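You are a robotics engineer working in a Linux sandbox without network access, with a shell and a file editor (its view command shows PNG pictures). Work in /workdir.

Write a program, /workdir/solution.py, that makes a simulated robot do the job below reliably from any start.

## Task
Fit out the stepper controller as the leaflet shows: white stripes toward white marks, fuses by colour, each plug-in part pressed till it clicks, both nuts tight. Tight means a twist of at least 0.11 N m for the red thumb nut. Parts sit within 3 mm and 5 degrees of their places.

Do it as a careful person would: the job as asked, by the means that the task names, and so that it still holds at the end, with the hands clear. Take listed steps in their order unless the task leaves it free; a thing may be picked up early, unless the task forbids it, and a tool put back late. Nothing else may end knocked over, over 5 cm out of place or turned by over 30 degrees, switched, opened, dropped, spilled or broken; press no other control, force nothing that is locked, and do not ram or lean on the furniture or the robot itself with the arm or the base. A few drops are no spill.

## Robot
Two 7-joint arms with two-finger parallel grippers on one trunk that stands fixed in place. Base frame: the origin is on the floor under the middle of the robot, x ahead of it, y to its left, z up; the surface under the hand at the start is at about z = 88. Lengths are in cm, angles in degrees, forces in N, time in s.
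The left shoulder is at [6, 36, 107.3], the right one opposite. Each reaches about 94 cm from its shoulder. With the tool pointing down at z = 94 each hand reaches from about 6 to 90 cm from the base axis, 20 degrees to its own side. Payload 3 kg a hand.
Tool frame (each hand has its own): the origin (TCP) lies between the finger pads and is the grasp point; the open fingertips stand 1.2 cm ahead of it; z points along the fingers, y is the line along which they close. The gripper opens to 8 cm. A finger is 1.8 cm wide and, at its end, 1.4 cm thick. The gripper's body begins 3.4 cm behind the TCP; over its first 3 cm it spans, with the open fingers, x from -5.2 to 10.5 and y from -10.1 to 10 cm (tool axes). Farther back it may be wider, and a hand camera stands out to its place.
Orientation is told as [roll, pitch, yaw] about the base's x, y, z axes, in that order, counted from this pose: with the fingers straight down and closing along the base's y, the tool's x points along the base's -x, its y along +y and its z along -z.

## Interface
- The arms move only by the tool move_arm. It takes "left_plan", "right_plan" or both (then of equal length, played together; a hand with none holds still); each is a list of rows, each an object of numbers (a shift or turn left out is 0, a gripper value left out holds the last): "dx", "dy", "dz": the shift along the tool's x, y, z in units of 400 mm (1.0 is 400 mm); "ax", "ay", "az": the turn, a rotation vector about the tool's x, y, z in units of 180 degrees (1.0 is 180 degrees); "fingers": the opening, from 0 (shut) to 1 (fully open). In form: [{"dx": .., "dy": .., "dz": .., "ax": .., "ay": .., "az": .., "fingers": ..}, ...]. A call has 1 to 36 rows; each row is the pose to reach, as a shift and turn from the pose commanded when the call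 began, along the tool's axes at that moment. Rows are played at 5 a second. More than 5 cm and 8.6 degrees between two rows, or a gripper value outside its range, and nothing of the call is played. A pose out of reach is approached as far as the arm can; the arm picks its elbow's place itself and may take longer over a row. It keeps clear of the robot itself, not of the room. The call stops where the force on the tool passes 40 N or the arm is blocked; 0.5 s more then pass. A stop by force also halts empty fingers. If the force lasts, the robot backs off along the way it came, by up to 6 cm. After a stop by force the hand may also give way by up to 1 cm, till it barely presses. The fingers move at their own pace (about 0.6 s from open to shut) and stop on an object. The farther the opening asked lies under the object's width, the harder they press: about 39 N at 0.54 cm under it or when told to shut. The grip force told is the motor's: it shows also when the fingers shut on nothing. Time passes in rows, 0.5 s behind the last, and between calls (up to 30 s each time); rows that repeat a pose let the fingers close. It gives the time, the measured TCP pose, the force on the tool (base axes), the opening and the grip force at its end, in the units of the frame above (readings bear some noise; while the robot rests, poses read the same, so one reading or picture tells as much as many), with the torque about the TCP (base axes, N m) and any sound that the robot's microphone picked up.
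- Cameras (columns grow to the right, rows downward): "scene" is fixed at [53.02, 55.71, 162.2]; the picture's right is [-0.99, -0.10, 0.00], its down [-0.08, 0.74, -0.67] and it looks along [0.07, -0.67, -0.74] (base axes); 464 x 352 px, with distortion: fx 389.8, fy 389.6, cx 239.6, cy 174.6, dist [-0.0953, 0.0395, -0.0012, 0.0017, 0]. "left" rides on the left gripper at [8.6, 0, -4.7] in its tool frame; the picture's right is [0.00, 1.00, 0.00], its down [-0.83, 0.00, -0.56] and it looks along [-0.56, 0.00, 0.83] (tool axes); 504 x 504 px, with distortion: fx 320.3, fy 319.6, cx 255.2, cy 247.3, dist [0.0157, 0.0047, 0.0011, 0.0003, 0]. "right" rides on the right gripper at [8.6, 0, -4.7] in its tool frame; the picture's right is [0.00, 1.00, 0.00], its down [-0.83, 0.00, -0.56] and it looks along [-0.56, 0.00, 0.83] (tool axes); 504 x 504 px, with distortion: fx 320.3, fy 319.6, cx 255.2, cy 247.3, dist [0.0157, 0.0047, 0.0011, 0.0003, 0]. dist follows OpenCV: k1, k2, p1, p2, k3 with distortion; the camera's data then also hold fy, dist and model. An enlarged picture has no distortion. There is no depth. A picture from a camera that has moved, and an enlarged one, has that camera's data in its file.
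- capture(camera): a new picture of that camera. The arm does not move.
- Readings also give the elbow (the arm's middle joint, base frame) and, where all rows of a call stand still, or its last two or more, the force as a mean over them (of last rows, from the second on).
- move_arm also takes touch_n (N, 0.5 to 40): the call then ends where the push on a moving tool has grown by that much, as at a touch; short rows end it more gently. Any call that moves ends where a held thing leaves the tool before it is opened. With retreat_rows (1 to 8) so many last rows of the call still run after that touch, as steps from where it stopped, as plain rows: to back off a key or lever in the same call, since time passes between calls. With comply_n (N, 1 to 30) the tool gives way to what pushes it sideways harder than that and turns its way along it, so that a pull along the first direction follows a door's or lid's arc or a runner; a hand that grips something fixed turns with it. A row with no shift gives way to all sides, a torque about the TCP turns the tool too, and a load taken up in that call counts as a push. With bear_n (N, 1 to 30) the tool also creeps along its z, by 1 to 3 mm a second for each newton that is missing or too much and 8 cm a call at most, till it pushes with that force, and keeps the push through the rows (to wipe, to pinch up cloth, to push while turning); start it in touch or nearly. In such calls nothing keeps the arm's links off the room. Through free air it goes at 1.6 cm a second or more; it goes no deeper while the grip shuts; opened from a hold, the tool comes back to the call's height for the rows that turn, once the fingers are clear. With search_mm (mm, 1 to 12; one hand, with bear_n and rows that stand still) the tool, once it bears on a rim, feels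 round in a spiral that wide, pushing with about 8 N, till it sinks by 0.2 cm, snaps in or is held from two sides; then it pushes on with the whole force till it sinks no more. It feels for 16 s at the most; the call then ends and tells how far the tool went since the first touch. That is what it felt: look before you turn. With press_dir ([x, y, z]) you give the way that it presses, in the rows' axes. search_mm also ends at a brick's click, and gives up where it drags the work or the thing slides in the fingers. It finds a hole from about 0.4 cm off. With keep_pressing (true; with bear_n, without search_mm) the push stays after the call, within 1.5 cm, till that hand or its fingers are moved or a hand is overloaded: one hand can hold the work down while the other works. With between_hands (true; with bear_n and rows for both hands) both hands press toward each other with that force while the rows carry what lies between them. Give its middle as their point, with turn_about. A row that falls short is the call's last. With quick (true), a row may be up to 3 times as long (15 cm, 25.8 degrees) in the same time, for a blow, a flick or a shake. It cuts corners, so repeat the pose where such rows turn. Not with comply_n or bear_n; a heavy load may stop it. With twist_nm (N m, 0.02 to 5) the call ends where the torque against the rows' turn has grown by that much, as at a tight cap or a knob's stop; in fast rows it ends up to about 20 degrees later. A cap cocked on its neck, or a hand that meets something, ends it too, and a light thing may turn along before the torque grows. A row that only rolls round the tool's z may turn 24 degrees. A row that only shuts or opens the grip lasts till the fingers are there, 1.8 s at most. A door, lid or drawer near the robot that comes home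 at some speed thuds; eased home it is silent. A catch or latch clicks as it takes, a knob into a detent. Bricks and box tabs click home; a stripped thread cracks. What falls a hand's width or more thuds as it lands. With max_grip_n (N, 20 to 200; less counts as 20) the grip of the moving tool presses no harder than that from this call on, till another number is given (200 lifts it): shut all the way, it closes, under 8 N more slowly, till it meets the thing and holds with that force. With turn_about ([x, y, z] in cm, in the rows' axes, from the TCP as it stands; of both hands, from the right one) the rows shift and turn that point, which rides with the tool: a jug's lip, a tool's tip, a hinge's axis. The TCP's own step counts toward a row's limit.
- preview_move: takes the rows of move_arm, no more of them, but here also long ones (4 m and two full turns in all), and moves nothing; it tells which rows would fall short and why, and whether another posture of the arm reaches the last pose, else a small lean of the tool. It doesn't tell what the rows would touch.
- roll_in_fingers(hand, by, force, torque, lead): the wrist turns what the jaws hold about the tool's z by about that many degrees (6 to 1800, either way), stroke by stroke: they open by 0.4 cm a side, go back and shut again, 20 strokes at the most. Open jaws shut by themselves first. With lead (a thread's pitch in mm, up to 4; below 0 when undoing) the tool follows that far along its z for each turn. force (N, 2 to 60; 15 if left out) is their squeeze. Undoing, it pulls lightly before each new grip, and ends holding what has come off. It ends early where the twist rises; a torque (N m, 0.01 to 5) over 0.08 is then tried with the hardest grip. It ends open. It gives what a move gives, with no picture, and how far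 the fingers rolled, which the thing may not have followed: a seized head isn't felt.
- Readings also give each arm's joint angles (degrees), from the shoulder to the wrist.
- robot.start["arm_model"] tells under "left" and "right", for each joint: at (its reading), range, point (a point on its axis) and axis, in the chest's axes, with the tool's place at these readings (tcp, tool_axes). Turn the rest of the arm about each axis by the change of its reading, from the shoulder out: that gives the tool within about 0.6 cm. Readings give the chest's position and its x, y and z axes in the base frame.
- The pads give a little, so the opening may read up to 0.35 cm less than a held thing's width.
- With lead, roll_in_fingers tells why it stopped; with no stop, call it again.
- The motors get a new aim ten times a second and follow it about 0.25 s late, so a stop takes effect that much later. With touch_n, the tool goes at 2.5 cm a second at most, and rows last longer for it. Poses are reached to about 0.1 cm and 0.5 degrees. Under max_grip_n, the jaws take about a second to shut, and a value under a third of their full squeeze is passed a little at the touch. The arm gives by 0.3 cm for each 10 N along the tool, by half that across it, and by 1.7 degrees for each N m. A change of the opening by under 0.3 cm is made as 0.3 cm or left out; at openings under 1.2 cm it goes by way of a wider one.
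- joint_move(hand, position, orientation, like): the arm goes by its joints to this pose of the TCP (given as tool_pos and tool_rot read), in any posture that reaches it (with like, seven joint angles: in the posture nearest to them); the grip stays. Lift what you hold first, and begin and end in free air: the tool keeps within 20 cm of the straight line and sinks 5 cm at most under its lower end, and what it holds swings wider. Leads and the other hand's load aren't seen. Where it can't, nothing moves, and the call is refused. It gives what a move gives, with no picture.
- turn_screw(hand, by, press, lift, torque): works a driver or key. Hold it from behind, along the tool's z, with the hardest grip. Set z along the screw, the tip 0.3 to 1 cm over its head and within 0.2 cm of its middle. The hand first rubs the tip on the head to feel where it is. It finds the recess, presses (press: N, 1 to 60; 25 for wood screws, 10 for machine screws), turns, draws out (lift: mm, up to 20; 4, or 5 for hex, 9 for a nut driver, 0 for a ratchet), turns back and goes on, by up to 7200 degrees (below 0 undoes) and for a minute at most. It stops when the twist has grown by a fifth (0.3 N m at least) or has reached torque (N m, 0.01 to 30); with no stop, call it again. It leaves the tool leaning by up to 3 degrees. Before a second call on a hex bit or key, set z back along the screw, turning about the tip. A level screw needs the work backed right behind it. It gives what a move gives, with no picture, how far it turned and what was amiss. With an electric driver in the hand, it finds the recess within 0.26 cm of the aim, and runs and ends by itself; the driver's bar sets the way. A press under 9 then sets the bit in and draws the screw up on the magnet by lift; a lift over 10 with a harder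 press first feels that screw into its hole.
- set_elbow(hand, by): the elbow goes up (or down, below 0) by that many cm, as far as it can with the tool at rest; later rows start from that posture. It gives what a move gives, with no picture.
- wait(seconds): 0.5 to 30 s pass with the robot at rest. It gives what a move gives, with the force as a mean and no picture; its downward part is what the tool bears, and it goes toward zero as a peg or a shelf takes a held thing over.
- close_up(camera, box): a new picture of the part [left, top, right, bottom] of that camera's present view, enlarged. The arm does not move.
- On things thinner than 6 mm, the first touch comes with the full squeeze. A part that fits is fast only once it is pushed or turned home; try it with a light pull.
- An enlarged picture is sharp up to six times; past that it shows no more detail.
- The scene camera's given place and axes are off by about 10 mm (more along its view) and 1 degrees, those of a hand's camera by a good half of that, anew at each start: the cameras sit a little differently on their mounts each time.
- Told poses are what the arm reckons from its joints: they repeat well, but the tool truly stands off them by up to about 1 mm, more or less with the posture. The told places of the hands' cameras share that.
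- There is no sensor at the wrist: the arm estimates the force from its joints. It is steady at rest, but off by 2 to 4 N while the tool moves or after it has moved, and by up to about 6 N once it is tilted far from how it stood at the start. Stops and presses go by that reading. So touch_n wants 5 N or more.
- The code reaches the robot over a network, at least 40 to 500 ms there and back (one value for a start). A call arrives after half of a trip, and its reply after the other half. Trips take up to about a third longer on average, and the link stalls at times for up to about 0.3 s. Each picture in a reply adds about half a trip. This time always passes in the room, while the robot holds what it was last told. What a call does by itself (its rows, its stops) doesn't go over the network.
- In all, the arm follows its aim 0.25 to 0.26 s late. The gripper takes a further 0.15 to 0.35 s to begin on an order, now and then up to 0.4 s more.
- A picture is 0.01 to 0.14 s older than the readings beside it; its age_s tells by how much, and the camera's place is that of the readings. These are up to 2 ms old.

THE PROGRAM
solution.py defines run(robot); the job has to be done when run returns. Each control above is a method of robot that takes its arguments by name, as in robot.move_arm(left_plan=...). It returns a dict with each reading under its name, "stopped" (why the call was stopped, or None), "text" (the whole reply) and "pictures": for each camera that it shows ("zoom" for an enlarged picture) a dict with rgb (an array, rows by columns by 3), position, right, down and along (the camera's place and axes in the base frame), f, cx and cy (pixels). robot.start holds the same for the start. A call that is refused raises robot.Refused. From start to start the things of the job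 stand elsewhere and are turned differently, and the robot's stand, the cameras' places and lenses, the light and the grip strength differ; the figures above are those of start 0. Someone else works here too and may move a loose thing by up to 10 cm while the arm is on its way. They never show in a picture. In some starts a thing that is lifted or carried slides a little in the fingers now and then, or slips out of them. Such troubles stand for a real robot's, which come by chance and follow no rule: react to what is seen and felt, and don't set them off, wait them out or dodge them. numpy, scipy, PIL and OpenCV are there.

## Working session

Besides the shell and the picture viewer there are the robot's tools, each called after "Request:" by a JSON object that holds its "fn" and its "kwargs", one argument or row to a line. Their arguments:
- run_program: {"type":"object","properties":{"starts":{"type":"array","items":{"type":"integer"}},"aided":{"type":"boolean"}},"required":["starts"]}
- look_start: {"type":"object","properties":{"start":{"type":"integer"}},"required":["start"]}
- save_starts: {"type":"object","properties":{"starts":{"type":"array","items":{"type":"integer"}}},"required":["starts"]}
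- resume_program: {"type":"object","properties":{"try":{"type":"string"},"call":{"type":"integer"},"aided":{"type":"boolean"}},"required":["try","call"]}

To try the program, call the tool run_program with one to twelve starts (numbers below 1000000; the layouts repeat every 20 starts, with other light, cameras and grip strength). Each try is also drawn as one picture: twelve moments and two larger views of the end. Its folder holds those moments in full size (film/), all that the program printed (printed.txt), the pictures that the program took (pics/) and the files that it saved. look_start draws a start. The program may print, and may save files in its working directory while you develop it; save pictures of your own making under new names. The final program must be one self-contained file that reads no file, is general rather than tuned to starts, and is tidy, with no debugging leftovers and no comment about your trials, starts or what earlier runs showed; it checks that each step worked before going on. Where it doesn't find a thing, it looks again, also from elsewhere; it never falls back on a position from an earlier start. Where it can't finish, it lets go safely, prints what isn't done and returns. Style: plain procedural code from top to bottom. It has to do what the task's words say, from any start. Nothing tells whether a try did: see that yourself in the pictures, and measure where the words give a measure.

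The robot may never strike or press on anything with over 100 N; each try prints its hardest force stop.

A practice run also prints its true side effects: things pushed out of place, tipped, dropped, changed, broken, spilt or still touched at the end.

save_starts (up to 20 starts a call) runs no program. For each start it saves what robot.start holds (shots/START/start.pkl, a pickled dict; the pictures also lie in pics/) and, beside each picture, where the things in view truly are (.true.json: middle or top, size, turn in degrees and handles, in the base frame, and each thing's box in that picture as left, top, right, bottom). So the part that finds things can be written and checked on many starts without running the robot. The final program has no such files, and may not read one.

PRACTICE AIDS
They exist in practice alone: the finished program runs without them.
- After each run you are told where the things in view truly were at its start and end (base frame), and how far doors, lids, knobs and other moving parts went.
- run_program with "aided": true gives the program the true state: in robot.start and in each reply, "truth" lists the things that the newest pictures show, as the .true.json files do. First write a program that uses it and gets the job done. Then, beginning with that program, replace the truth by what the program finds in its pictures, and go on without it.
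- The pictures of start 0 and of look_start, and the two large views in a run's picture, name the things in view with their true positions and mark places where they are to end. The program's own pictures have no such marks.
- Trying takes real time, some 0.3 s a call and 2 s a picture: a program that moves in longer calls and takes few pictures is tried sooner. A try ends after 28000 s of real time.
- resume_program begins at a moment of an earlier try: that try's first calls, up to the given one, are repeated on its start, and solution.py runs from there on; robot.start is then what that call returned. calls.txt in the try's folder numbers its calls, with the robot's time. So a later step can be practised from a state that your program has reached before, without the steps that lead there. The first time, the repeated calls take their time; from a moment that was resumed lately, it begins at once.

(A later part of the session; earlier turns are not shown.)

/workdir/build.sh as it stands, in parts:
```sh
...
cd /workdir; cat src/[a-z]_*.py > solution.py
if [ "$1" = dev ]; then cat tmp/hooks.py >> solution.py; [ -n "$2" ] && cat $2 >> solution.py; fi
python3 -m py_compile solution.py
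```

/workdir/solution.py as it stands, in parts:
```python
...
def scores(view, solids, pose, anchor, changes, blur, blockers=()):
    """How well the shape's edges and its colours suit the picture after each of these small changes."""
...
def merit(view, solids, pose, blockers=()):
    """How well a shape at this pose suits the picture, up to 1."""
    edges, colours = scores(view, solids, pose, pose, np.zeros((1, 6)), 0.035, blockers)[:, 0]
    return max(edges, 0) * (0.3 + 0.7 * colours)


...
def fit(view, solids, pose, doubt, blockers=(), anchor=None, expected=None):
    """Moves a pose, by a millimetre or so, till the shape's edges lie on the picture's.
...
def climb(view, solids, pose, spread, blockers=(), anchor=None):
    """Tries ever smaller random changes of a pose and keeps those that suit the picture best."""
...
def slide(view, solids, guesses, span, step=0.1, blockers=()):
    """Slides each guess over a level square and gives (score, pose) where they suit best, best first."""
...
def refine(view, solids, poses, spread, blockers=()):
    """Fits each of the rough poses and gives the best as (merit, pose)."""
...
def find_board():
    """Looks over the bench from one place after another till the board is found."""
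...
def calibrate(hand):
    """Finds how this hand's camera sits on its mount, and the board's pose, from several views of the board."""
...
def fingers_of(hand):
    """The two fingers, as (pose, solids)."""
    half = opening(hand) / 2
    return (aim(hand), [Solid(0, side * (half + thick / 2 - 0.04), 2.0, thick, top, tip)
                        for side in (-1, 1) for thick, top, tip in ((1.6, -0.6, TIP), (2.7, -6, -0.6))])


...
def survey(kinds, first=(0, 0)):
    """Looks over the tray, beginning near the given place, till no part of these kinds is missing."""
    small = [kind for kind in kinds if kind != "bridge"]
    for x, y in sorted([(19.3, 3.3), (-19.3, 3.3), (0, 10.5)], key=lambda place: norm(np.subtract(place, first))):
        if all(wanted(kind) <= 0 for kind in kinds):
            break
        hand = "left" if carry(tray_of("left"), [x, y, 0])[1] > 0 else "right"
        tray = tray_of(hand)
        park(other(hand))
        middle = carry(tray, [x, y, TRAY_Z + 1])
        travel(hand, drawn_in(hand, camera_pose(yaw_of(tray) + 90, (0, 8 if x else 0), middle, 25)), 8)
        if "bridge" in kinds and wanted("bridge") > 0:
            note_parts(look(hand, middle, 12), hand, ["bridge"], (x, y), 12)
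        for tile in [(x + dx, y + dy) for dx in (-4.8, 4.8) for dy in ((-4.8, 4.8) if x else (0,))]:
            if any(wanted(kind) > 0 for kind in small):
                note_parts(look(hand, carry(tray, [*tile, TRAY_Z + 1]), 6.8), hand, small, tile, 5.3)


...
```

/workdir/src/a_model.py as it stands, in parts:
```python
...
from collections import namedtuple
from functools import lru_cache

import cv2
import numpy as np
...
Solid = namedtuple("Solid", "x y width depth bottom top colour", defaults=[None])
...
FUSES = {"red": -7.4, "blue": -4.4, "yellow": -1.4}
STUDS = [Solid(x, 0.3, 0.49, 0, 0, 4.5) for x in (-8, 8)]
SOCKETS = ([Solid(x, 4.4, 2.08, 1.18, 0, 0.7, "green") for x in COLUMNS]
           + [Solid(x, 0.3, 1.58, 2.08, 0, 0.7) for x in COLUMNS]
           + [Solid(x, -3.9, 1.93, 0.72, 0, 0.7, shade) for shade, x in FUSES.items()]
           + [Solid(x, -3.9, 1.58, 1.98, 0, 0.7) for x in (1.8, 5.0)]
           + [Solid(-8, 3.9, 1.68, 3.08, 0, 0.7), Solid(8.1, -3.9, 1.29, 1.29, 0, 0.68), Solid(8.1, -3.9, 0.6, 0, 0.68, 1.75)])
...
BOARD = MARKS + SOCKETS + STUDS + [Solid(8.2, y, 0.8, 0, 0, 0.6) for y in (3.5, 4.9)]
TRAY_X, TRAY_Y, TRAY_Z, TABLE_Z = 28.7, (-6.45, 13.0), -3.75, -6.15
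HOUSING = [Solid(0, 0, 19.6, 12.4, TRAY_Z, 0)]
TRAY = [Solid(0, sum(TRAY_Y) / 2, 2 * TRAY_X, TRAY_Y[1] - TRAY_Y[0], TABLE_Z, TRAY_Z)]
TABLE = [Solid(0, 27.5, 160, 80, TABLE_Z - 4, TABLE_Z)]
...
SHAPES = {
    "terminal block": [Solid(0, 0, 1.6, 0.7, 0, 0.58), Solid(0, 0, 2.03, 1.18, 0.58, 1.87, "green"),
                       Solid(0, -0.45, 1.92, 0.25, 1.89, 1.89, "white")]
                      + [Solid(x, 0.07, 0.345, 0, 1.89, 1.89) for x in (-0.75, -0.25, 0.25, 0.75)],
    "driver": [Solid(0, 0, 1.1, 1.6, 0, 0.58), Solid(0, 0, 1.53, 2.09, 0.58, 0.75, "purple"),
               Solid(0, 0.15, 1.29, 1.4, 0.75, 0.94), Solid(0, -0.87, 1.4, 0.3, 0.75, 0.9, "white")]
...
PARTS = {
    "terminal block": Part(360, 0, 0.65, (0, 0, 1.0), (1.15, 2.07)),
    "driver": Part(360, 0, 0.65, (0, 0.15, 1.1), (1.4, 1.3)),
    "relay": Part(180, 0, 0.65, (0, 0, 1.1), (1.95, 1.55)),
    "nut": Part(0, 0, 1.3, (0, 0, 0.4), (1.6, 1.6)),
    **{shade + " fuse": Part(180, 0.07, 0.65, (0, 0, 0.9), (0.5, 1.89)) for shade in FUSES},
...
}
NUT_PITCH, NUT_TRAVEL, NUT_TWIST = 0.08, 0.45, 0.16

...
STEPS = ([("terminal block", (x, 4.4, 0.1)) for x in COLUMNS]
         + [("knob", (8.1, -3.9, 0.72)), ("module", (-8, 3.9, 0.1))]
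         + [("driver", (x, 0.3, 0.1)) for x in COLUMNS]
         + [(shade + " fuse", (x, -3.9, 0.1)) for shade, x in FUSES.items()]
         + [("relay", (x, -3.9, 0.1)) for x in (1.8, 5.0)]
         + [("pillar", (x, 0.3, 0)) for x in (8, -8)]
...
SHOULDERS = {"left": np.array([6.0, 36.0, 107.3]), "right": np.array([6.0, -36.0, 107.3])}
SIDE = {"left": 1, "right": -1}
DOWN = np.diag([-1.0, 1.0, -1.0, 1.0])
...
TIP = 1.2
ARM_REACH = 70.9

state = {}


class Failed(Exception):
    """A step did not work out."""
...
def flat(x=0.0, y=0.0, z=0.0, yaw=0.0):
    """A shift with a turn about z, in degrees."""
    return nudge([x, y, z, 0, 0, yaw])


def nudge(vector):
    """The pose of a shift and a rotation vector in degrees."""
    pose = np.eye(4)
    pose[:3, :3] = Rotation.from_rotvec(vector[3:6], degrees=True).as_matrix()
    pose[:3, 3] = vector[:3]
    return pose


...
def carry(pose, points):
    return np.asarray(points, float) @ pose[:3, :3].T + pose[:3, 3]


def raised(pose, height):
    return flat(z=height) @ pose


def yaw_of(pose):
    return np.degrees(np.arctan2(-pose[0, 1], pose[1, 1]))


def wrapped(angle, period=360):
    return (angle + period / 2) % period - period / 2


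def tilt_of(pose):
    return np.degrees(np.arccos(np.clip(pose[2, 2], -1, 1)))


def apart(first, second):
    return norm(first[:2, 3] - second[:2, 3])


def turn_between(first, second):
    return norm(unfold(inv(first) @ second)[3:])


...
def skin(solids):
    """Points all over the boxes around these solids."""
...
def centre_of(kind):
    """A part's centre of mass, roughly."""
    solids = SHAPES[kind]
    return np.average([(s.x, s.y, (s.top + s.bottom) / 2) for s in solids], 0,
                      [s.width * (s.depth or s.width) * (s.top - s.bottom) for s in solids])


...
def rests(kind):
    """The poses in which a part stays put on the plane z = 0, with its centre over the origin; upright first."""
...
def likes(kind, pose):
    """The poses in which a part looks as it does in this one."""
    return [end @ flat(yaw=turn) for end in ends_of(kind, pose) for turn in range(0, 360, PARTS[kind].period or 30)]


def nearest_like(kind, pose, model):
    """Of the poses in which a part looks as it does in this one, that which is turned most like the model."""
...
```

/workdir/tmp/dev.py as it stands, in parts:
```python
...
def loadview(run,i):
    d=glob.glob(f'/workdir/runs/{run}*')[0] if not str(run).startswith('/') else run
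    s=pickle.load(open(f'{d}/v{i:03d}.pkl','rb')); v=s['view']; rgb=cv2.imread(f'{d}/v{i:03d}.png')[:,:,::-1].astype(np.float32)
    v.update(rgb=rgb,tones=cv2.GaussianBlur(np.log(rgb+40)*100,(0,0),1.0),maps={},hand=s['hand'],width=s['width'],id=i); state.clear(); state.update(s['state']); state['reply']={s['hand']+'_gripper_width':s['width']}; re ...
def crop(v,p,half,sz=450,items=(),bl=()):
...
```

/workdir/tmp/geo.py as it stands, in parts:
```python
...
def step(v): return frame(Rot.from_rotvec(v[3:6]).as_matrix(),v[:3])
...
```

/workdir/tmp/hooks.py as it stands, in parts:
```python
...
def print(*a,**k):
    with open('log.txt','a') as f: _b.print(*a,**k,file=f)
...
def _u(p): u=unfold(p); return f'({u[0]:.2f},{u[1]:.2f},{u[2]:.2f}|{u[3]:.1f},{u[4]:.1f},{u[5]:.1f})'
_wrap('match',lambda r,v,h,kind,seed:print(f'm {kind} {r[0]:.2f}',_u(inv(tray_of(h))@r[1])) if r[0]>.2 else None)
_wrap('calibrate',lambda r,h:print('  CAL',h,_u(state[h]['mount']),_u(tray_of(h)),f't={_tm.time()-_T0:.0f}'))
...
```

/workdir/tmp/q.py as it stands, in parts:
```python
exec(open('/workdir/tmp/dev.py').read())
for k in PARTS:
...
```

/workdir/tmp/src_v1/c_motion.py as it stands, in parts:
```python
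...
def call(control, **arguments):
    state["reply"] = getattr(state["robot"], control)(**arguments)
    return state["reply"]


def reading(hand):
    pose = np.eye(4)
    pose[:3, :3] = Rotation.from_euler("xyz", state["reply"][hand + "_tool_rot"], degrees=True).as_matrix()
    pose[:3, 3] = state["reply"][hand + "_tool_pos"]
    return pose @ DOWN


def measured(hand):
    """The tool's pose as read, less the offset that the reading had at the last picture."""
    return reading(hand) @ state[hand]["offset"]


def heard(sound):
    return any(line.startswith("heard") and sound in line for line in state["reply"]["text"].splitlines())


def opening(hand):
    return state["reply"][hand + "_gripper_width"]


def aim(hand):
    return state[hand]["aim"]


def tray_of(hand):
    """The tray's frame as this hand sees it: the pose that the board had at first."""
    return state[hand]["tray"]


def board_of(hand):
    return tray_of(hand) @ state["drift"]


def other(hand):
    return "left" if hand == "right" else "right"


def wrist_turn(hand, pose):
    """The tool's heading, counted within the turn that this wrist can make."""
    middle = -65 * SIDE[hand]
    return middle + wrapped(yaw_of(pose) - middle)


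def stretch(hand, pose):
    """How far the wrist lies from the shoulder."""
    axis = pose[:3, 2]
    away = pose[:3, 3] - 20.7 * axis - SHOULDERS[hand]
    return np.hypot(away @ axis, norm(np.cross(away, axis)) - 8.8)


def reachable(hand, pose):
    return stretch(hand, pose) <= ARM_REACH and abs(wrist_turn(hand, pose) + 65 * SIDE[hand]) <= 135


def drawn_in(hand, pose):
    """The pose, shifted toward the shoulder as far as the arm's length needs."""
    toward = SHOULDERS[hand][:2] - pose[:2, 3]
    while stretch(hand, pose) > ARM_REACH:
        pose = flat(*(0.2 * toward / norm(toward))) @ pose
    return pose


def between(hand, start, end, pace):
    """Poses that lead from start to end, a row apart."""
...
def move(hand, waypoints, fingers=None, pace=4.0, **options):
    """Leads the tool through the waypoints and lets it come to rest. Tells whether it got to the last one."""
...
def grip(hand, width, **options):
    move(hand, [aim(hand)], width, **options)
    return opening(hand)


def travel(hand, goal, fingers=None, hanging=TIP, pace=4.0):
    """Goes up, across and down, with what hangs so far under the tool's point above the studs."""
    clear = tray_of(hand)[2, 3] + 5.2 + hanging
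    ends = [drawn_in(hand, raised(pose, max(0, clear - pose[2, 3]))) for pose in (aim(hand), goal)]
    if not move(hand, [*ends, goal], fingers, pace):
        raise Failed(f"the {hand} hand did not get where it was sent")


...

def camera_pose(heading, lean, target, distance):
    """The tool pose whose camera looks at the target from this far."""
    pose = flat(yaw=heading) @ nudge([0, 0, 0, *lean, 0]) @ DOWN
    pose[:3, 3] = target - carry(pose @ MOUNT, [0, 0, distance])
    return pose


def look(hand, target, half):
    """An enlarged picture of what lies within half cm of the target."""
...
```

```bash
cd /workdir && cat > src/e_search.py <<'E'
# ---------------------------------------------------------------- finding the loose parts

def fitted_solids():
    """The parts that are on the board, in its frame."""
    return [solid._replace(x=solid.x + x, y=solid.y + y, bottom=solid.bottom + z, top=solid.top + z)
            for kind, (x, y, z) in STEPS[:state["done"]] for solid in SHAPES[kind]]


def controller():
    return HOUSING + SOCKETS + STUDS + fitted_solids()


def fingers_of(hand):
    """The two fingers, as (pose, solids)."""
    half = opening(hand) / 2
    return (aim(hand), [Solid(0, side * (half + thick / 2 - 0.04), 2.0, thick, top, tip)
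                        for side in (-1, 1) for thick, top, tip in ((1.6, -0.6, TIP), (2.7, -6, -0.6))])


def level_at(points):
    """The height of the board, the tray or the table under these points of the tray's frame."""
    levels = np.full(np.shape(points)[:-1], TABLE_Z)
    for frame, (solid,) in ((np.eye(4), TRAY), (state["drift"], HOUSING)):
        inside = abs(carry(inv(frame), points)[..., :2] - [solid.x, solid.y]) < [solid.width / 2, solid.depth / 2]
        levels = np.where(inside.all(-1), solid.top, levels)
    return levels


def place_of(kind, pose):
    """The point of the board, tray or table under a part's centre."""
    centre = carry(pose, centre_of(kind))
    return np.r_[centre[:2], level_at(centre)]


def showing(kind, pose):
    """A loose part's shape, less what its stand hides."""
    in_holder = "fuse" in kind and tilt_of(pose) < 20
    return SHAPES[kind][:1] if in_holder else SHAPES[kind]


def turned(kind, rest):
    """A resting pose at all the turns about the vertical that look different."""
    whole = 360 if 20 < tilt_of(rest) < 160 else PARTS[kind].period
    return [flat(yaw=turn) @ rest for turn in range(0, whole or 1, 3 if kind == "bridge" else 15)]


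def spots(view, hand, kind, middle, reach, anyhow):
    """Places near the middle where a picture may show such a part, likeliest first.

    It is taken to stand on the tray, or with anyhow to lie any way up on the board, the tray or the table.
    """
    line = np.arange(-reach, reach, 0.15)
    changes = np.array([(x, y, 0, 0, 0, 0) for x in line for y in line])
    places = changes[:, :3] + [*middle, 0]
    levels, found = level_at(places), []
    for level in set(levels) & ({0, TRAY_Z, TABLE_Z} if anyhow else {TRAY_Z}):
        anchor, best = tray_of(hand) @ flat(*middle, level), np.zeros(len(places))
        for rest in rests(kind)[:None if anyhow else 1]:
            for pose in turned(kind, rest):
                edges, colours = scores(view, showing(kind, pose), anchor @ pose, anchor, changes, 0.12)
                best = np.maximum(best, edges * (0.3 + 0.7 * colours) * (levels == level))
        peaks = (best == maximum_filter(best.reshape(len(line), -1), 17).ravel()) & (best > 0.25)
        found += [(best[k], (*places[k, :2], level)) for k in np.flatnonzero(peaks)]
    return [place for _, place in sorted(found, reverse=True)]


def match(view, hand, kind, place):
    """The best pose for a part that rests near this place, as (merit, pose in the tray's frame)."""
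    tray = tray_of(hand)
    blockers = [fingers_of(hand), (board_of(hand), controller())]
    rough = [item for rest in rests(kind)
             for item in slide(view, showing(kind, rest), [tray @ flat(*place) @ pose for pose in turned(kind, rest)], 0.9)]
    tries = []
    for _, pose in sorted(rough, key=lambda item: -item[0]):
        if len(tries) < 5 and all(abs(tilt_of(pose) - tilt_of(known)) > 10
                                  or turn_between(nearest_like(kind, pose, known), known) > 40 for known in tries):
            tries.append(pose)
    found = []
    for pose in tries:
        upright = tilt_of(pose) < 20
        turn = 1.5 if kind == "bridge" else 4 if PARTS[kind].period else 0
        spread = [0.08, 0.08, 0.003, 0, 0, turn] if upright else [0.08, 0.08, 0.02, 1.5, 1.5, 4]
        score, pose = refine(view, showing(kind, pose), [pose], spread, blockers)
        found.append((score * (1 if upright else 0.85), inv(tray) @ pose))
    return max(found, key=lambda item: item[0])


def missing(kind):
    """Whether a part of this kind is still to be fitted whose place is not known."""
    return sum(name == kind for name, _ in STEPS[state["done"]:]) > sum(name == kind for name, _ in state["loose"])


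def is_known(point, room):
    """Whether a known part, loose or fitted, has its centre this near to a point."""
    parts = state["loose"] + [(kind, state["drift"] @ flat(*seat)) for kind, seat in STEPS[:state["done"]]]
    return any(norm(carry(pose, centre_of(kind))[:2] - point[:2]) < room for kind, pose in parts)


def note_parts(view, hand, kinds, middle, reach, anyhow):
    """Adds what a picture shows of the missing kinds around the middle to the known loose parts."""
    for kind in filter(missing, kinds):
        places = [place for place in spots(view, hand, kind, middle, reach, anyhow) if not is_known(place, 1.2)]
        matches = [match(view, hand, kind, place) for place in places[:4]]
        for score, pose in sorted(matches, key=lambda item: -item[0]):
            if score > 0.33 and missing(kind) and not is_known(place_of(kind, pose), 1.0):
                state["loose"].append((kind, pose))


def scan(station, heading, tiles, kinds, anyhow):
    """Takes a hand's camera over a station on the tray and looks at the tiles around it, one by one."""
    hand = "left" if carry(tray_of("left"), [*station, 0])[1] > 0 else "right"
    tray = tray_of(hand)
    park(other(hand))
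    middle = carry(tray, [*station, TRAY_Z + 1])
    travel(hand, drawn_in(hand, camera_pose(yaw_of(tray) + 90 - heading * SIDE[hand], (0, 8), middle, 25)), 8)
    if "bridge" in kinds and missing("bridge"):
        note_parts(look(hand, middle, 14), hand, ["bridge"], station, 8, anyhow)
    small = [kind for kind in kinds if kind != "bridge"]
    for tile in np.add(station, tiles):
        if any(map(missing, small)):
            note_parts(look(hand, carry(tray, [*tile, TRAY_Z + 1]), 7), hand, small, tile, 5.3, anyhow)


def survey(kinds, first=(0, 0), anyhow=True):
    """Looks over the tray, beginning near the given place, till no part of these kinds is missing.

    With anyhow it goes on to look from other sides and over the table around the tray.
    """
    near = [(x, y) for x in (-4.8, 4.8) for y in (-4.8, 4.8)]
    wide = [(x, y) for x in (0, -9.6, 9.6) for y in (0, -9.6, 9.6)]
    rounds = [(0, near), (70, wide), (-40, wide)] if anyhow else [(0, near)]
    for heading, tiles in rounds:
        for station in sorted([(19.3, 3.3), (-19.3, 3.3), (0, 3.3)], key=lambda place: norm(np.subtract(place, first))):
            if any(map(missing, kinds)):
                scan(station, heading, tiles, kinds, anyhow)


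E
cat > src/f_planning.py <<'E'
# ---------------------------------------------------------------- choosing a hand and a hold

# tool: the tool's pose in the part's frame. exact: whether the hold is fit to seat the part.
Hold = namedtuple("Hold", "cost tool width exact")
Plan = namedtuple("Plan", "hand hold start end seats")


def hand_points(width):
    """Points on the hand's skin, with the jaws this far apart, in the tool's frame."""
    body = [Solid(0, 0, 4.8, 20.4, -9, -3.4), Solid(-3.85, 0, 2.9, 3.6, -9, -4.2), Solid(6.5, 0, 8.2, 4.6, -8, -3.4)]
    return skin(body + [Solid(0, side * (width + thick) / 2, 1.9, thick, top, tip) for side in (-1, 1)
                        for thick, top, tip in ((1.5, -0.6, TIP), (2.0, -1.4, -0.6), (2.55, -3.4, -1.4))])


def beside(points, solid):
    """How far the points lie outside a solid's ground plan."""
    local = points[:, :2] - [solid.x, solid.y]
    if solid.depth:
        return (abs(local) - [solid.width / 2, solid.depth / 2]).max(1)
    return norm(local, axis=1) - solid.width / 2


def gap(points, things):
    """How near the points come to any of the things, which are (pose, solids); 2 cm at most."""
    least = 2.0
    for pose, solids in things:
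        local = carry(inv(pose), points)
        for solid in solids:
            off = np.maximum(local[:, 2] - solid.top, solid.bottom - local[:, 2])
            if solid.top > solid.bottom and off.min() < least:
                least = min(least, np.maximum(beside(local[off < least], solid), off[off < least]).min())
    return least


def loose_things(parts):
    return [(pose, SHAPES[kind]) for kind, pose in parts]


def obstacles():
    """All that a hand has to keep clear of, in the tray's frame."""
    return [(np.eye(4), TRAY + TABLE), (state["drift"], controller())] + loose_things(state["loose"])


def top_holds(kind, turn):
    """The ways to hold a standing part by its top, with the jaws at this turn from its y."""
    part = PARTS[kind]
    x, y, z = part.hold
    return [Hold(abs(lean) / 8 + 2 * abs(shift),
                 flat(x, y, z + 0.9 * np.sin(np.radians(abs(lean))), turn) @ DOWN @ nudge([shift, 0, 0, 0, lean, 0]) @ flat(z=-TIP),
                 part.widths[turn // 90 % 2], turn % 180 == 0 or kind == "bridge")
            for lean in ((0,) if kind == "nut" else (0, -5, 5, -10, 10))
            for shift in ((0, -0.35, 0.35) if part.period else (0,))]


def side_holds(kind, turn, pose):
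    """The ways to hold from above a part that has fallen over, with the jaws at this turn from its y."""
    jaws = (pose @ flat(yaw=turn))[:3, 1]
    if abs(jaws[2]) > 0.4:
        return []
    points = carry(pose, skin(SHAPES[kind]))
    down = jaws[2] * jaws - [0, 0, 1]
    frame = np.eye(4)
    frame[:3, :3] = np.stack([np.cross(jaws, down / norm(down)), jaws, down / norm(down)], 1)
    found = []
    for lean in (0, -9, -17, 15):
        for shift in (0, -0.4, 0.4, 0.8):
            tool = frame @ nudge([shift, 0, 0, 0, lean, 0])
            tool[:3, 3] += carry(pose, [0, 0, PARTS[kind].hold[2] + 0.75])
            tips = points[:, 2].min() + 0.14 + 0.95 * abs(tool[2, 0]) + 2.8 * abs(jaws[2])
            tool = tool @ flat(z=(tips - tool[2, 3]) / tool[2, 2] - TIP)
            found.append(Hold(1 + abs(lean) / 15 + abs(shift), inv(pose) @ tool, np.ptp(points @ jaws), False))
    return found


def holds(kind, pose):
    turns = range(0, 360, 90) if PARTS[kind].period else (0,)
    return [hold for turn in turns for hold in (top_holds(kind, turn) if tilt_of(pose) < 20 else side_holds(kind, turn, pose))]


def strain(hand, hold, pose):
    """What it costs this hand to hold a part that is at this pose on the tray; None if it cannot."""
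    tool = raised(tray_of(hand) @ pose @ hold.tool, 4.5 if pose[2, 3] < 0 else 5.3 - pose[2, 3])
    if not reachable(hand, tool):
        return None
    if lean_of(tool) > STEEP:
        return lean_of(tool) / 30 + 20 / max(abs(tool[1, 3] - SHOULDERS[hand][1]), 1)
    return max(0, stretch(hand, tool) - 68.5) / 2 + stretch(hand, tool) / 50


def has_room(hold, pose, things, seats):
    """Whether the hand is clear of the things when it holds a part at this pose, and when it opens there."""
    points = carry(pose @ hold.tool, hand_points(hold.width + (0 if seats else 1.4)))
    return gap(points, things) > (-0.05 if seats else 0.1)


def carries(kind, start, end, seats=False):
    """The ways to carry a part from one pose to another without letting go, cheapest first."""
    things, found = obstacles(), []
    ends = [pose for pose in likes(kind, end) if not seats or tilt_of(pose) < 20 and abs(wrapped(yaw_of(pose), 180)) < 10]
    for hand in SIDE:
        for begin in likes(kind, start):
            for hold in holds(kind, begin):
                first = strain(hand, hold, begin) if hold.exact or not seats else None
                for pose in ends if first is not None else ():
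                    last = strain(hand, hold, pose)
                    if last is not None:
                        swing = abs(wrapped(yaw_of(pose @ hold.tool) - yaw_of(begin @ hold.tool))) / 400
                        found.append((hold.cost + first + last + swing, Plan(hand, hold, begin, pose, seats)))
    for _, plan in sorted(found, key=lambda item: item[0]):
        if has_room(plan.hold, plan.start, things, False) and has_room(plan.hold, plan.end, things, seats):
            yield plan


def free_places(kind, poses, room):
    """Those of the poses in which a part has this much room around it."""
    taken = [(state["drift"], controller())] + loose_things(state["loose"] + state["stands"])
    return (pose for pose in poses if gap(carry(raised(pose, 0.15), skin(SHAPES[kind])), taken) > room)


def stands_for(kind):
    """The empty holders or supports that take a part of this kind."""
    return [pose for name, pose in state["stands"]
            if PARTS[name].stand == PARTS[kind].stand and not is_known(pose[:2, 3], 1.0)]


def on_tray(kind, rest, start):
    """Poses on bare tray for a part that rests this way, the nearest to the start first."""
    if "fuse" in kind and tilt_of(rest) < 20:
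        return stands_for(kind)
    places = [flat(x, y, TRAY_Z) for x in np.arange(-25, 25.1, 2.5) for y in np.arange(-2.5, 10.1, 2.5)]
    poses = [place @ flat(yaw=turn) @ rest for place in sorted(places, key=lambda place: apart(place, start))
             for turn in range(0, 360 if PARTS[kind].period or tilt_of(rest) > 20 else 1, 90)]
    return free_places(kind, poses, 1.2)


def on_ledge(kind, rest):
    """Poses on the board's bare front edge, where a level hand can put a part down."""
    poses = [state["drift"] @ flat(x, y, 0, turn) @ rest
             for x in (-4.4, -1.4) for y in (-5.25, -5.45) for turn in range(0, 360, 90)]
    return free_places(kind, poses, 0.1)


def advances(kind, start, seat):
    """The carries that bring a part on: to its seat if it stands, else a quarter turn nearer to standing."""
    if tilt_of(start) < 20:
        return carries(kind, start, seat, True)
    if tilt_of(start) > 140:
        ends = (pose for rest in rests(kind) if 80 < tilt_of(rest) < 120 for pose in on_ledge(kind, rest))
    else:
        ends = stands_for(kind) if "fuse" in kind else on_ledge(kind, flat())
    return (plan for end in ends for plan in carries(kind, start, end))


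def choose(kind, start, seat):
    """A carry that brings a part on, or else takes it to a place on the tray from where there is one."""
    for plan in advances(kind, start, seat):
        return plan
    rest = min(rests(kind)[::-1], key=lambda pose: norm(pose[2, :3] - start[2, :3]))
    if not PARTS[kind].period:
        rest = min(rests(kind), key=lambda pose: abs(tilt_of(pose) - tilt_of(start)))
    for place in islice(on_tray(kind, rest, start), 120):
        for plan in islice(carries(kind, start, place), 1):
            if any(advances(kind, place, seat)):
                return plan
    raise Failed(f"no hand can bring the {kind} to its place")


E
cat > src/g_handling.py <<'E'
# ---------------------------------------------------------------- taking and carrying

def holding(hand):
    return state[hand]["held"] is not None and opening(hand) > 0.2


def take(kind, plan):
    """Looks at a part from close by and grips it."""
    hand, hold = plan.hand, plan.hold
    tray = tray_of(hand)
    park(other(hand))
    travel(hand, raised(tray @ plan.start @ hold.tool, 4.5), hold.width + 1.2)
    middle = carry(tray @ plan.start, np.add(centre_of(kind), [PARTS[kind].hold[0] / 2, 0, 0]))
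    score, seen = match(look(hand, middle, 9 if kind == "bridge" else 3), hand, kind, place_of(kind, plan.start))
    seen = nearest_like(kind, seen, plan.start)
    agrees = apart(seen, plan.start) < 0.6 and turn_between(seen, plan.start) < 16
    if score < (0.2 if agrees else 0.33):
        raise Failed(f"the {kind} is no longer where it was")
    if not agrees:
        state["loose"].append((kind, seen))
        raise Failed(f"the {kind} has moved")
    tool = tray @ seen @ hold.tool
    if not (move(hand, [raised(tool, 2.5)]) and move(hand, [tool], touch_n=8)):
        raise Failed(f"the fingers met something on their way down to the {kind}")
    least = hold.width - 0.32 if tilt_of(seen) < 20 else hold.width / 2.5
    if not least < grip(hand, 0) < hold.width + 0.2:
        let_go(hand, 1.2)
        raise Failed(f"the {kind} was not between the fingers as it should be")
    state[hand]["held"] = inv(hold.tool)


def lift_over(points, things):
    """How far the points have to be raised to pass over the things that they are near."""
    lift = TRAY_Z + 3.4 - points[:, 2].min()
    for pose, solids in things:
        local = carry(inv(pose), points)
        for solid in solids:
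            lift = max(lift, solid.top + 0.7 - local[beside(local, solid) < 1.0, 2].min(initial=99))
    return lift


def bring(hand, kind, pose):
    """Carries the held part to a pose, no higher than the things on its way make needful."""
    goal = pose @ inv(state[hand]["held"])
    if max(lean_of(aim(hand)), lean_of(goal)) > STEEP:
        return travel(hand, goal, pace=2.5)
    points = np.vstack([hand_points(opening(hand)), carry(state[hand]["held"], skin(SHAPES[kind]))])
    things = [(state["drift"], controller())] + [item for item in loose_things(state["loose"]) if tilt_of(item[0]) < 20]
    route = [aim(hand)] + between(hand, aim(hand), goal, 1.6)
    heights = maximum_filter([step[2, 3] + lift_over(carry(inv(tray_of(hand)) @ step, points), things) for step in route], 3)
    heights[[0, -1]] = np.maximum(heights[[0, -1]], [route[0][2, 3], goal[2, 3]])
    count = np.arange(len(route))
    heights = (heights - 1.3 * abs(count - count[:, None])).max(1)
    route = [drawn_in(hand, raised(step, height - step[2, 3])) for step, height in zip(route, heights)]
    if not move(hand, [route[0], *route, goal], pace=2.5):
        raise Failed(f"the {hand} hand did not get the {kind} to where it was sent")


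def see_held(view, hand, kind):
    """Finds how the part sits between the fingers now: as it was taken, or slid."""
    solids, tool, fingers = SHAPES[kind], view["tool"], [fingers_of(hand)]
    expected = tool @ state[hand]["held"]
    level = flat(*tool[:3, 3], yaw_of(tool))
    firm = climb(view, solids, expected, np.array([0, 0.07, 0, 0, 0, 0]), fingers, level)
    firm = fit(view, solids, firm, [0.025, 0.1, 0.015, 0.1, 0.1, 0.4], fingers, level, expected)
    slid = climb(view, solids, firm, np.array([0.12, 0.02, 0.25, 0.3, 4, 0.3]), fingers, level)
    slid = fit(view, solids, slid, [0.1, 0.1, 0.3, 0.2, 4, 0.4], fingers, level, expected)
    merits = [merit(view, solids, pose, fingers) for pose in (firm, slid)]
    state[hand]["held"] = inv(tool) @ (slid if merits[1] > 1.2 * merits[0] + 0.05 else firm)
    return merits, firm, slid


def see_board(view, hand, kind, seat):
    """Finds the board's pose near a seat: it is not fixed to the tray."""
    board, parts = board_of(hand), fitted_solids()
    solids = BOARD + [solid for solid in parts if solid.colour in ("green", "white", "orange", *FUSES)]
    blockers = [fingers_of(hand), (view["tool"] @ state[hand]["held"], SHAPES[kind]), (board, parts)]
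    pose = slide(view, solids, [board], 0.8, 0.08, blockers)[0][1]
    pose = climb(view, solids, pose, np.array([0.05, 0.05, 0.03, 0.1, 0.1, 0.8]), blockers, board @ seat)
    blockers[-1] = (pose, parts)
    pose = fit(view, solids, pose, [0.3, 0.3, 0.05, 0.1, 0.1, 1], blockers, board @ seat, board)
    score = merit(view, solids, pose, blockers)
    if score < 0.1:
        return score, board
    state["drift"] = flat(*(inv(tray_of(hand)) @ pose)[:2, 3], 0, yaw_of(pose) - yaw_of(tray_of(hand)))
    return score, pose


def line_up(hand, kind, seat):
    """Brings the held part over its seat, looks at both, and gives the tool's pose for the seated part."""
    height = 5.2 if kind in ON_STUDS else 3.0
    bring(hand, kind, raised(board_of(hand) @ seat, height - seat[2, 3]))
    view = look(hand, carry(board_of(hand) @ seat, [0, 0, height - 1.2 - seat[2, 3]]), 9 if kind == "bridge" else 5.5)
    see_held(view, hand, kind)
    return see_board(view, hand, kind, seat)[1] @ seat @ inv(state[hand]["held"])


def bear(hand, force, shifts, slant=0.0, **options):
    """Pushes down with this force for a row at each shift (x, y).

    A slant toward the shoulder makes up for the way the arm gives.
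    """
    toward = SHOULDERS[hand][:2] - aim(hand)[:2, 3]
    way = np.r_[slant * toward / norm(toward), -1]
    move(hand, [flat(*shift) @ aim(hand) for shift in shifts], bear_n=force,
         press_dir=(aim(hand)[:3, :3].T @ way / norm(way)).tolist(), **options)
    if not holding(hand):
        raise Failed("the part left the fingers")


def height_over(hand, goal):
    return measured(hand)[2, 3] - goal[2, 3]


def back_off(hand):
    """Lifts the tool in one long row, since after a push its commanded pose lies below the true one."""
    move(hand, [raised(aim(hand), 3.5)])
    state[hand]["aim"] = measured(hand)


def let_go(hand, extra=0.6):
    state[hand]["held"] = None
    grip(hand, opening(hand) + extra)
    back_off(hand)


def settle(hand, goal, least):
    """Lowers the held part till it rests, and feels for its hole if it rests this high or more over the goal."""
    move(hand, [raised(goal, least / 2)], touch_n=7)
    bear(hand, 5, STILL * int(np.clip(6 + 6 * height_over(hand, goal), 8, 36)))
    if height_over(hand, goal) > least:
        bear(hand, 10, STILL * 3, search_mm=3)
    return height_over(hand, goal) < least


def set_down(hand, kind, place):
    """Puts the held part down at a pose in the tray's frame."""
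    pose = tray_of(hand) @ place
    bring(hand, kind, raised(pose, 1.5))
    see_held(look(hand, carry(raised(pose, 1.5), centre_of(kind)), 9 if kind == "bridge" else 3), hand, kind)
    goal = pose @ inv(state[hand]["held"])
    move(hand, [raised(goal, 1.2)])
    settle(hand, goal, 0.35)
    let_go(hand, 0.8)
    state["loose"].append((kind, place))


# ---------------------------------------------------------------- fitting

def lower(hand, goal, height):
    """Brings the held part straight down to this height over its seat, or till it touches."""
    if not move(hand, [raised(goal, min(height + 1.0, height_over(hand, goal)))], pace=2.5):
        raise Failed("the part did not get to its place")
    move(hand, [raised(goal, height)], touch_n=7)


def press_home(hand, kind, goal):
    """Leads a plug into its socket and presses it. Tells whether it clicked."""
    lower(hand, goal, PARTS[kind].entry + 0.2)
    for force, slant in ((6, 0), (18, 0.13), (30, 0.13)):
        bear(hand, force, STILL * 7, slant)
        if heard("snap"):
            return True
    if height_over(hand, goal) > 0.3:
        bear(hand, 30, STILL * 3, search_mm=2.5)
        if not heard("snap"):
            bear(hand, 30, STILL * 7, 0.13)
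    if not heard("snap") and height_over(hand, goal) < 0.6:
        move(hand, [raised(aim(hand), -0.9)], pace=0.1)
    return heard("snap")


def thread_on(hand, kind, goal):
    """Lowers a part over the studs. Tells whether it came to rest on its seat, or a nut on its thread."""
    lower(hand, goal, PARTS[kind].entry + 0.3)
    if not settle(hand, goal, NUT_TRAVEL + 0.35 if kind == "nut" else 0.3):
        return False
    if kind == "bridge":
        bear(hand, 6, [(0.1 * np.cos(angle), 0.1 * np.sin(angle)) for angle in np.arange(0, 13, 0.6)] + STILL * 3)
    return True


def tighten(hand, goal):
    """Turns the nut that rests on a stud down its thread. Tells whether it came tight at the thread's end."""
    nut = goal @ state[hand]["held"]
    level = flat(*nut[:3, 3], yaw_of(goal)) @ flat(z=PARTS["nut"].hold[2] + TIP) @ DOWN
    rise, rolled = height_over(hand, goal), 0
    let_go(hand, 0.8)
    move(hand, [raised(level, rise + 1.5), raised(level, rise)], pace=1.0)
    for _ in range(7):
        reply = call("roll_in_fingers", hand=hand, by=1800, force=15, torque=NUT_TWIST, lead=10 * NUT_PITCH)
        state[hand]["aim"] = measured(hand)
        rolled += reply["fingers rolled"]
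        if "twist" in reply["text"] and rolled / 360 * NUT_PITCH > NUT_TRAVEL:
            return True
    return False


def install(hand, kind, seat):
    """Puts the held part in its seat, with a new look before each try, and lets go of it there."""
    for _ in range(4):
        goal = line_up(hand, kind, seat)
        if (thread_on if kind in ON_STUDS else press_home)(hand, kind, goal):
            tight = kind != "nut" or tighten(hand, goal)
            let_go(hand)
            return tight
        back_off(hand)
    raise Failed(f"the {kind} did not go home")


def fit_part(kind, seat):
    """Fetches one part and fits it. A part that is lost on the way is looked for, and stood up if need be."""
    last = (0, 0)
    for _ in range(14):
        survey([kind], last)
        choices = [k for k, (name, _) in enumerate(state["loose"]) if name == kind]
        if not choices:
            raise Failed(f"no {kind} was found")
        nearest = min(choices, key=lambda k: apart(state["loose"][k][1], seat) - 10 * state["loose"][k][1][2, 3])
        plan = choose(kind, state["loose"].pop(nearest)[1], state["drift"] @ seat)
        try:
            take(kind, plan)
            if plan.seats:
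                return install(plan.hand, kind, inv(state["drift"]) @ plan.end)
            set_down(plan.hand, kind, plan.end)
        except Failed as trouble:
            print("Trying again:", trouble)
            last = carry(inv(tray_of(plan.hand)), aim(plan.hand)[:3, 3])[:2]
            if holding(plan.hand):
                set_down(plan.hand, kind, plan.start)
            state[plan.hand]["held"] = None
    raise Failed(f"the {kind} could not be fitted")


E
cat > src/z_job.py <<'E'
# ---------------------------------------------------------------- the job

def begin(robot):
    state.clear()
    state.update(robot=robot, reply=robot.start, drift=np.eye(4), done=0, loose=[], stands=[])
    for hand in SIDE:
        state[hand] = {"aim": reading(hand), "offset": np.eye(4), "mount": np.eye(4), "gains": np.ones(3), "held": None}


def prepare():
    state["right"]["tray"] = find_board()
    calibrate("right")
    state["left"]["tray"] = tray_of("right")
    calibrate("left")
    survey(list(PARTS), anyhow=False)
    state["stands"] = [(kind, pose) for kind, pose in state["loose"] if PARTS[kind].stand and tilt_of(pose) < 20]


def work():
    for kind, seat in STEPS[state["done"]:]:
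        if not fit_part(kind, flat(*seat)):
            raise Failed("the nut did not come tight")
        state["done"] += 1


def run(robot):
    begin(robot)
    try:
        prepare()
        work()
    except Failed as trouble:
        print("Stopped:", trouble)
        print("Not done:", ", ".join(kind for kind, _ in STEPS[state["done"]:]))
    for hand in SIDE:
        park(hand)
E
python3 - <<'E'
def sub(f,a,b):
    t=open(f).read(); assert a in t,(f,a); open(f,'w').write(t.replace(a,b))
f='src/a_model.py'
sub(f,'from functools import lru_cache\n','from functools import lru_cache\nfrom itertools import islice\n')
sub(f,'NUT_PITCH, NUT_TRAVEL','ON_STUDS = ("pillar", "bridge", "nut")\nNUT_PITCH, NUT_TRAVEL')
sub(f,'ARM_REACH = 70.9\n','ARM_REACH = 70.9\nSTEEP = 32\nSTILL = [(0, 0)]\n')
sub(f,'''def apart(first''','''def lean_of(tool):
    return 180 - tilt_of(tool)


def apart(first''')
f='src/c_motion.py'
sub(f,'''    return stretch(hand, pose) <= ARM_REACH and abs(wrist_turn(hand, pose) + 65 * SIDE[hand]) <= 135
''','''    """Whether the arm gets there; a hand that leans far has to point ahead with its camera on top."""
    if lean_of(pose) > STEEP and (lean_of(pose) > 101 or pose[2, 0] < 0 or pose[1, 1] > -0.97):
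        return False
    return abs(wrist_turn(hand, pose) + 65 * SIDE[hand]) <= 135 and stretch(hand, pose) <= ARM_REACH
''')
t=open(f).read()
a=t.index('def travel('); b=t.index('def camera_pose')
t=t[:a]+'''def way_up(hand, pose, height):
    """Poses that lead straight up to this height and there bring a leaning hand back to pointing down."""
    above = drawn_in(hand, raised(pose, max(0, height - pose[2, 3])))
    if lean_of(pose) <= STEEP:
        return [above]
    return [above, drawn_in(hand, flat(*above[:3, 3], yaw_of(above)) @ DOWN)]


def travel(hand, goal, fingers=None, pace=4.0):
    """Goes up, across above the studs, and down."""
    clear = tray_of(hand)[2, 3] + 5.2 + TIP
    if not move(hand, [*way_up(hand, aim(hand), clear), *way_up(hand, goal, clear)[::-1], goal], fingers, pace):
        raise Failed(f"the {hand} hand did not get where it was sent")


def park(hand):
    """Takes a hand out of the other's way."""
    rest = flat(36, 46 * SIDE[hand], 116, -45 * SIDE[hand]) @ DOWN
    if norm(aim(hand)[:3, 3] - rest[:3, 3]) > 3:
        move(hand, [*way_up(hand, aim(hand), 106), rest])


'''+t[b:]
open(f,'w').write(t)
sub('tmp/dev.py',"state['reply']={","state.setdefault('done',len(state.get('fitted',[]))); state[s['hand']]['aim']=v['tool']; state['reply']={")
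sub('tmp/hooks.py',"_u(inv(tray_of(h))@r[1])) if r[0]>.2 else None)","_u(r[1])) if r[0]>.15 else None)")
E
grep -n "on_level" src/*.py | cut -c1-90; ./build.sh dev; python3 -m pyflakes solution.py 2>/dev/null | head
```

```text
src/d_board.py:3:def on_level(view, pixels, height):
src/d_board.py:15:        points = on_level(view, rim[:, 0].astype(float), height)[:, :2].
```

```bash
cd /workdir && ls && wc -l src/*.py tmp/hooks.py tmp/dev.py && cat build.sh
```

```text
__pycache__
build.sh
pics
runs
shots
solution.py
src
start0
tmp
  211 src/a_model.py
  266 src/b_vision.py
  155 src/c_motion.py
   71 src/d_board.py
  137 src/e_search.py
  167 src/f_planning.py
  234 src/g_handling.py
   35 src/z_job.py
   57 tmp/hooks.py
   25 tmp/dev.py
 1358 total
#!/bin/bash
# ./build.sh [dev [extra.py]]
cd /workdir; cat src/[a-z]_*.py > solution.py
if [ "$1" = dev ]; then cat tmp/hooks.py >> solution.py; [ -n "$2" ] && cat $2 >> solution.py; fi
python3 -m py_compile solution.py
```

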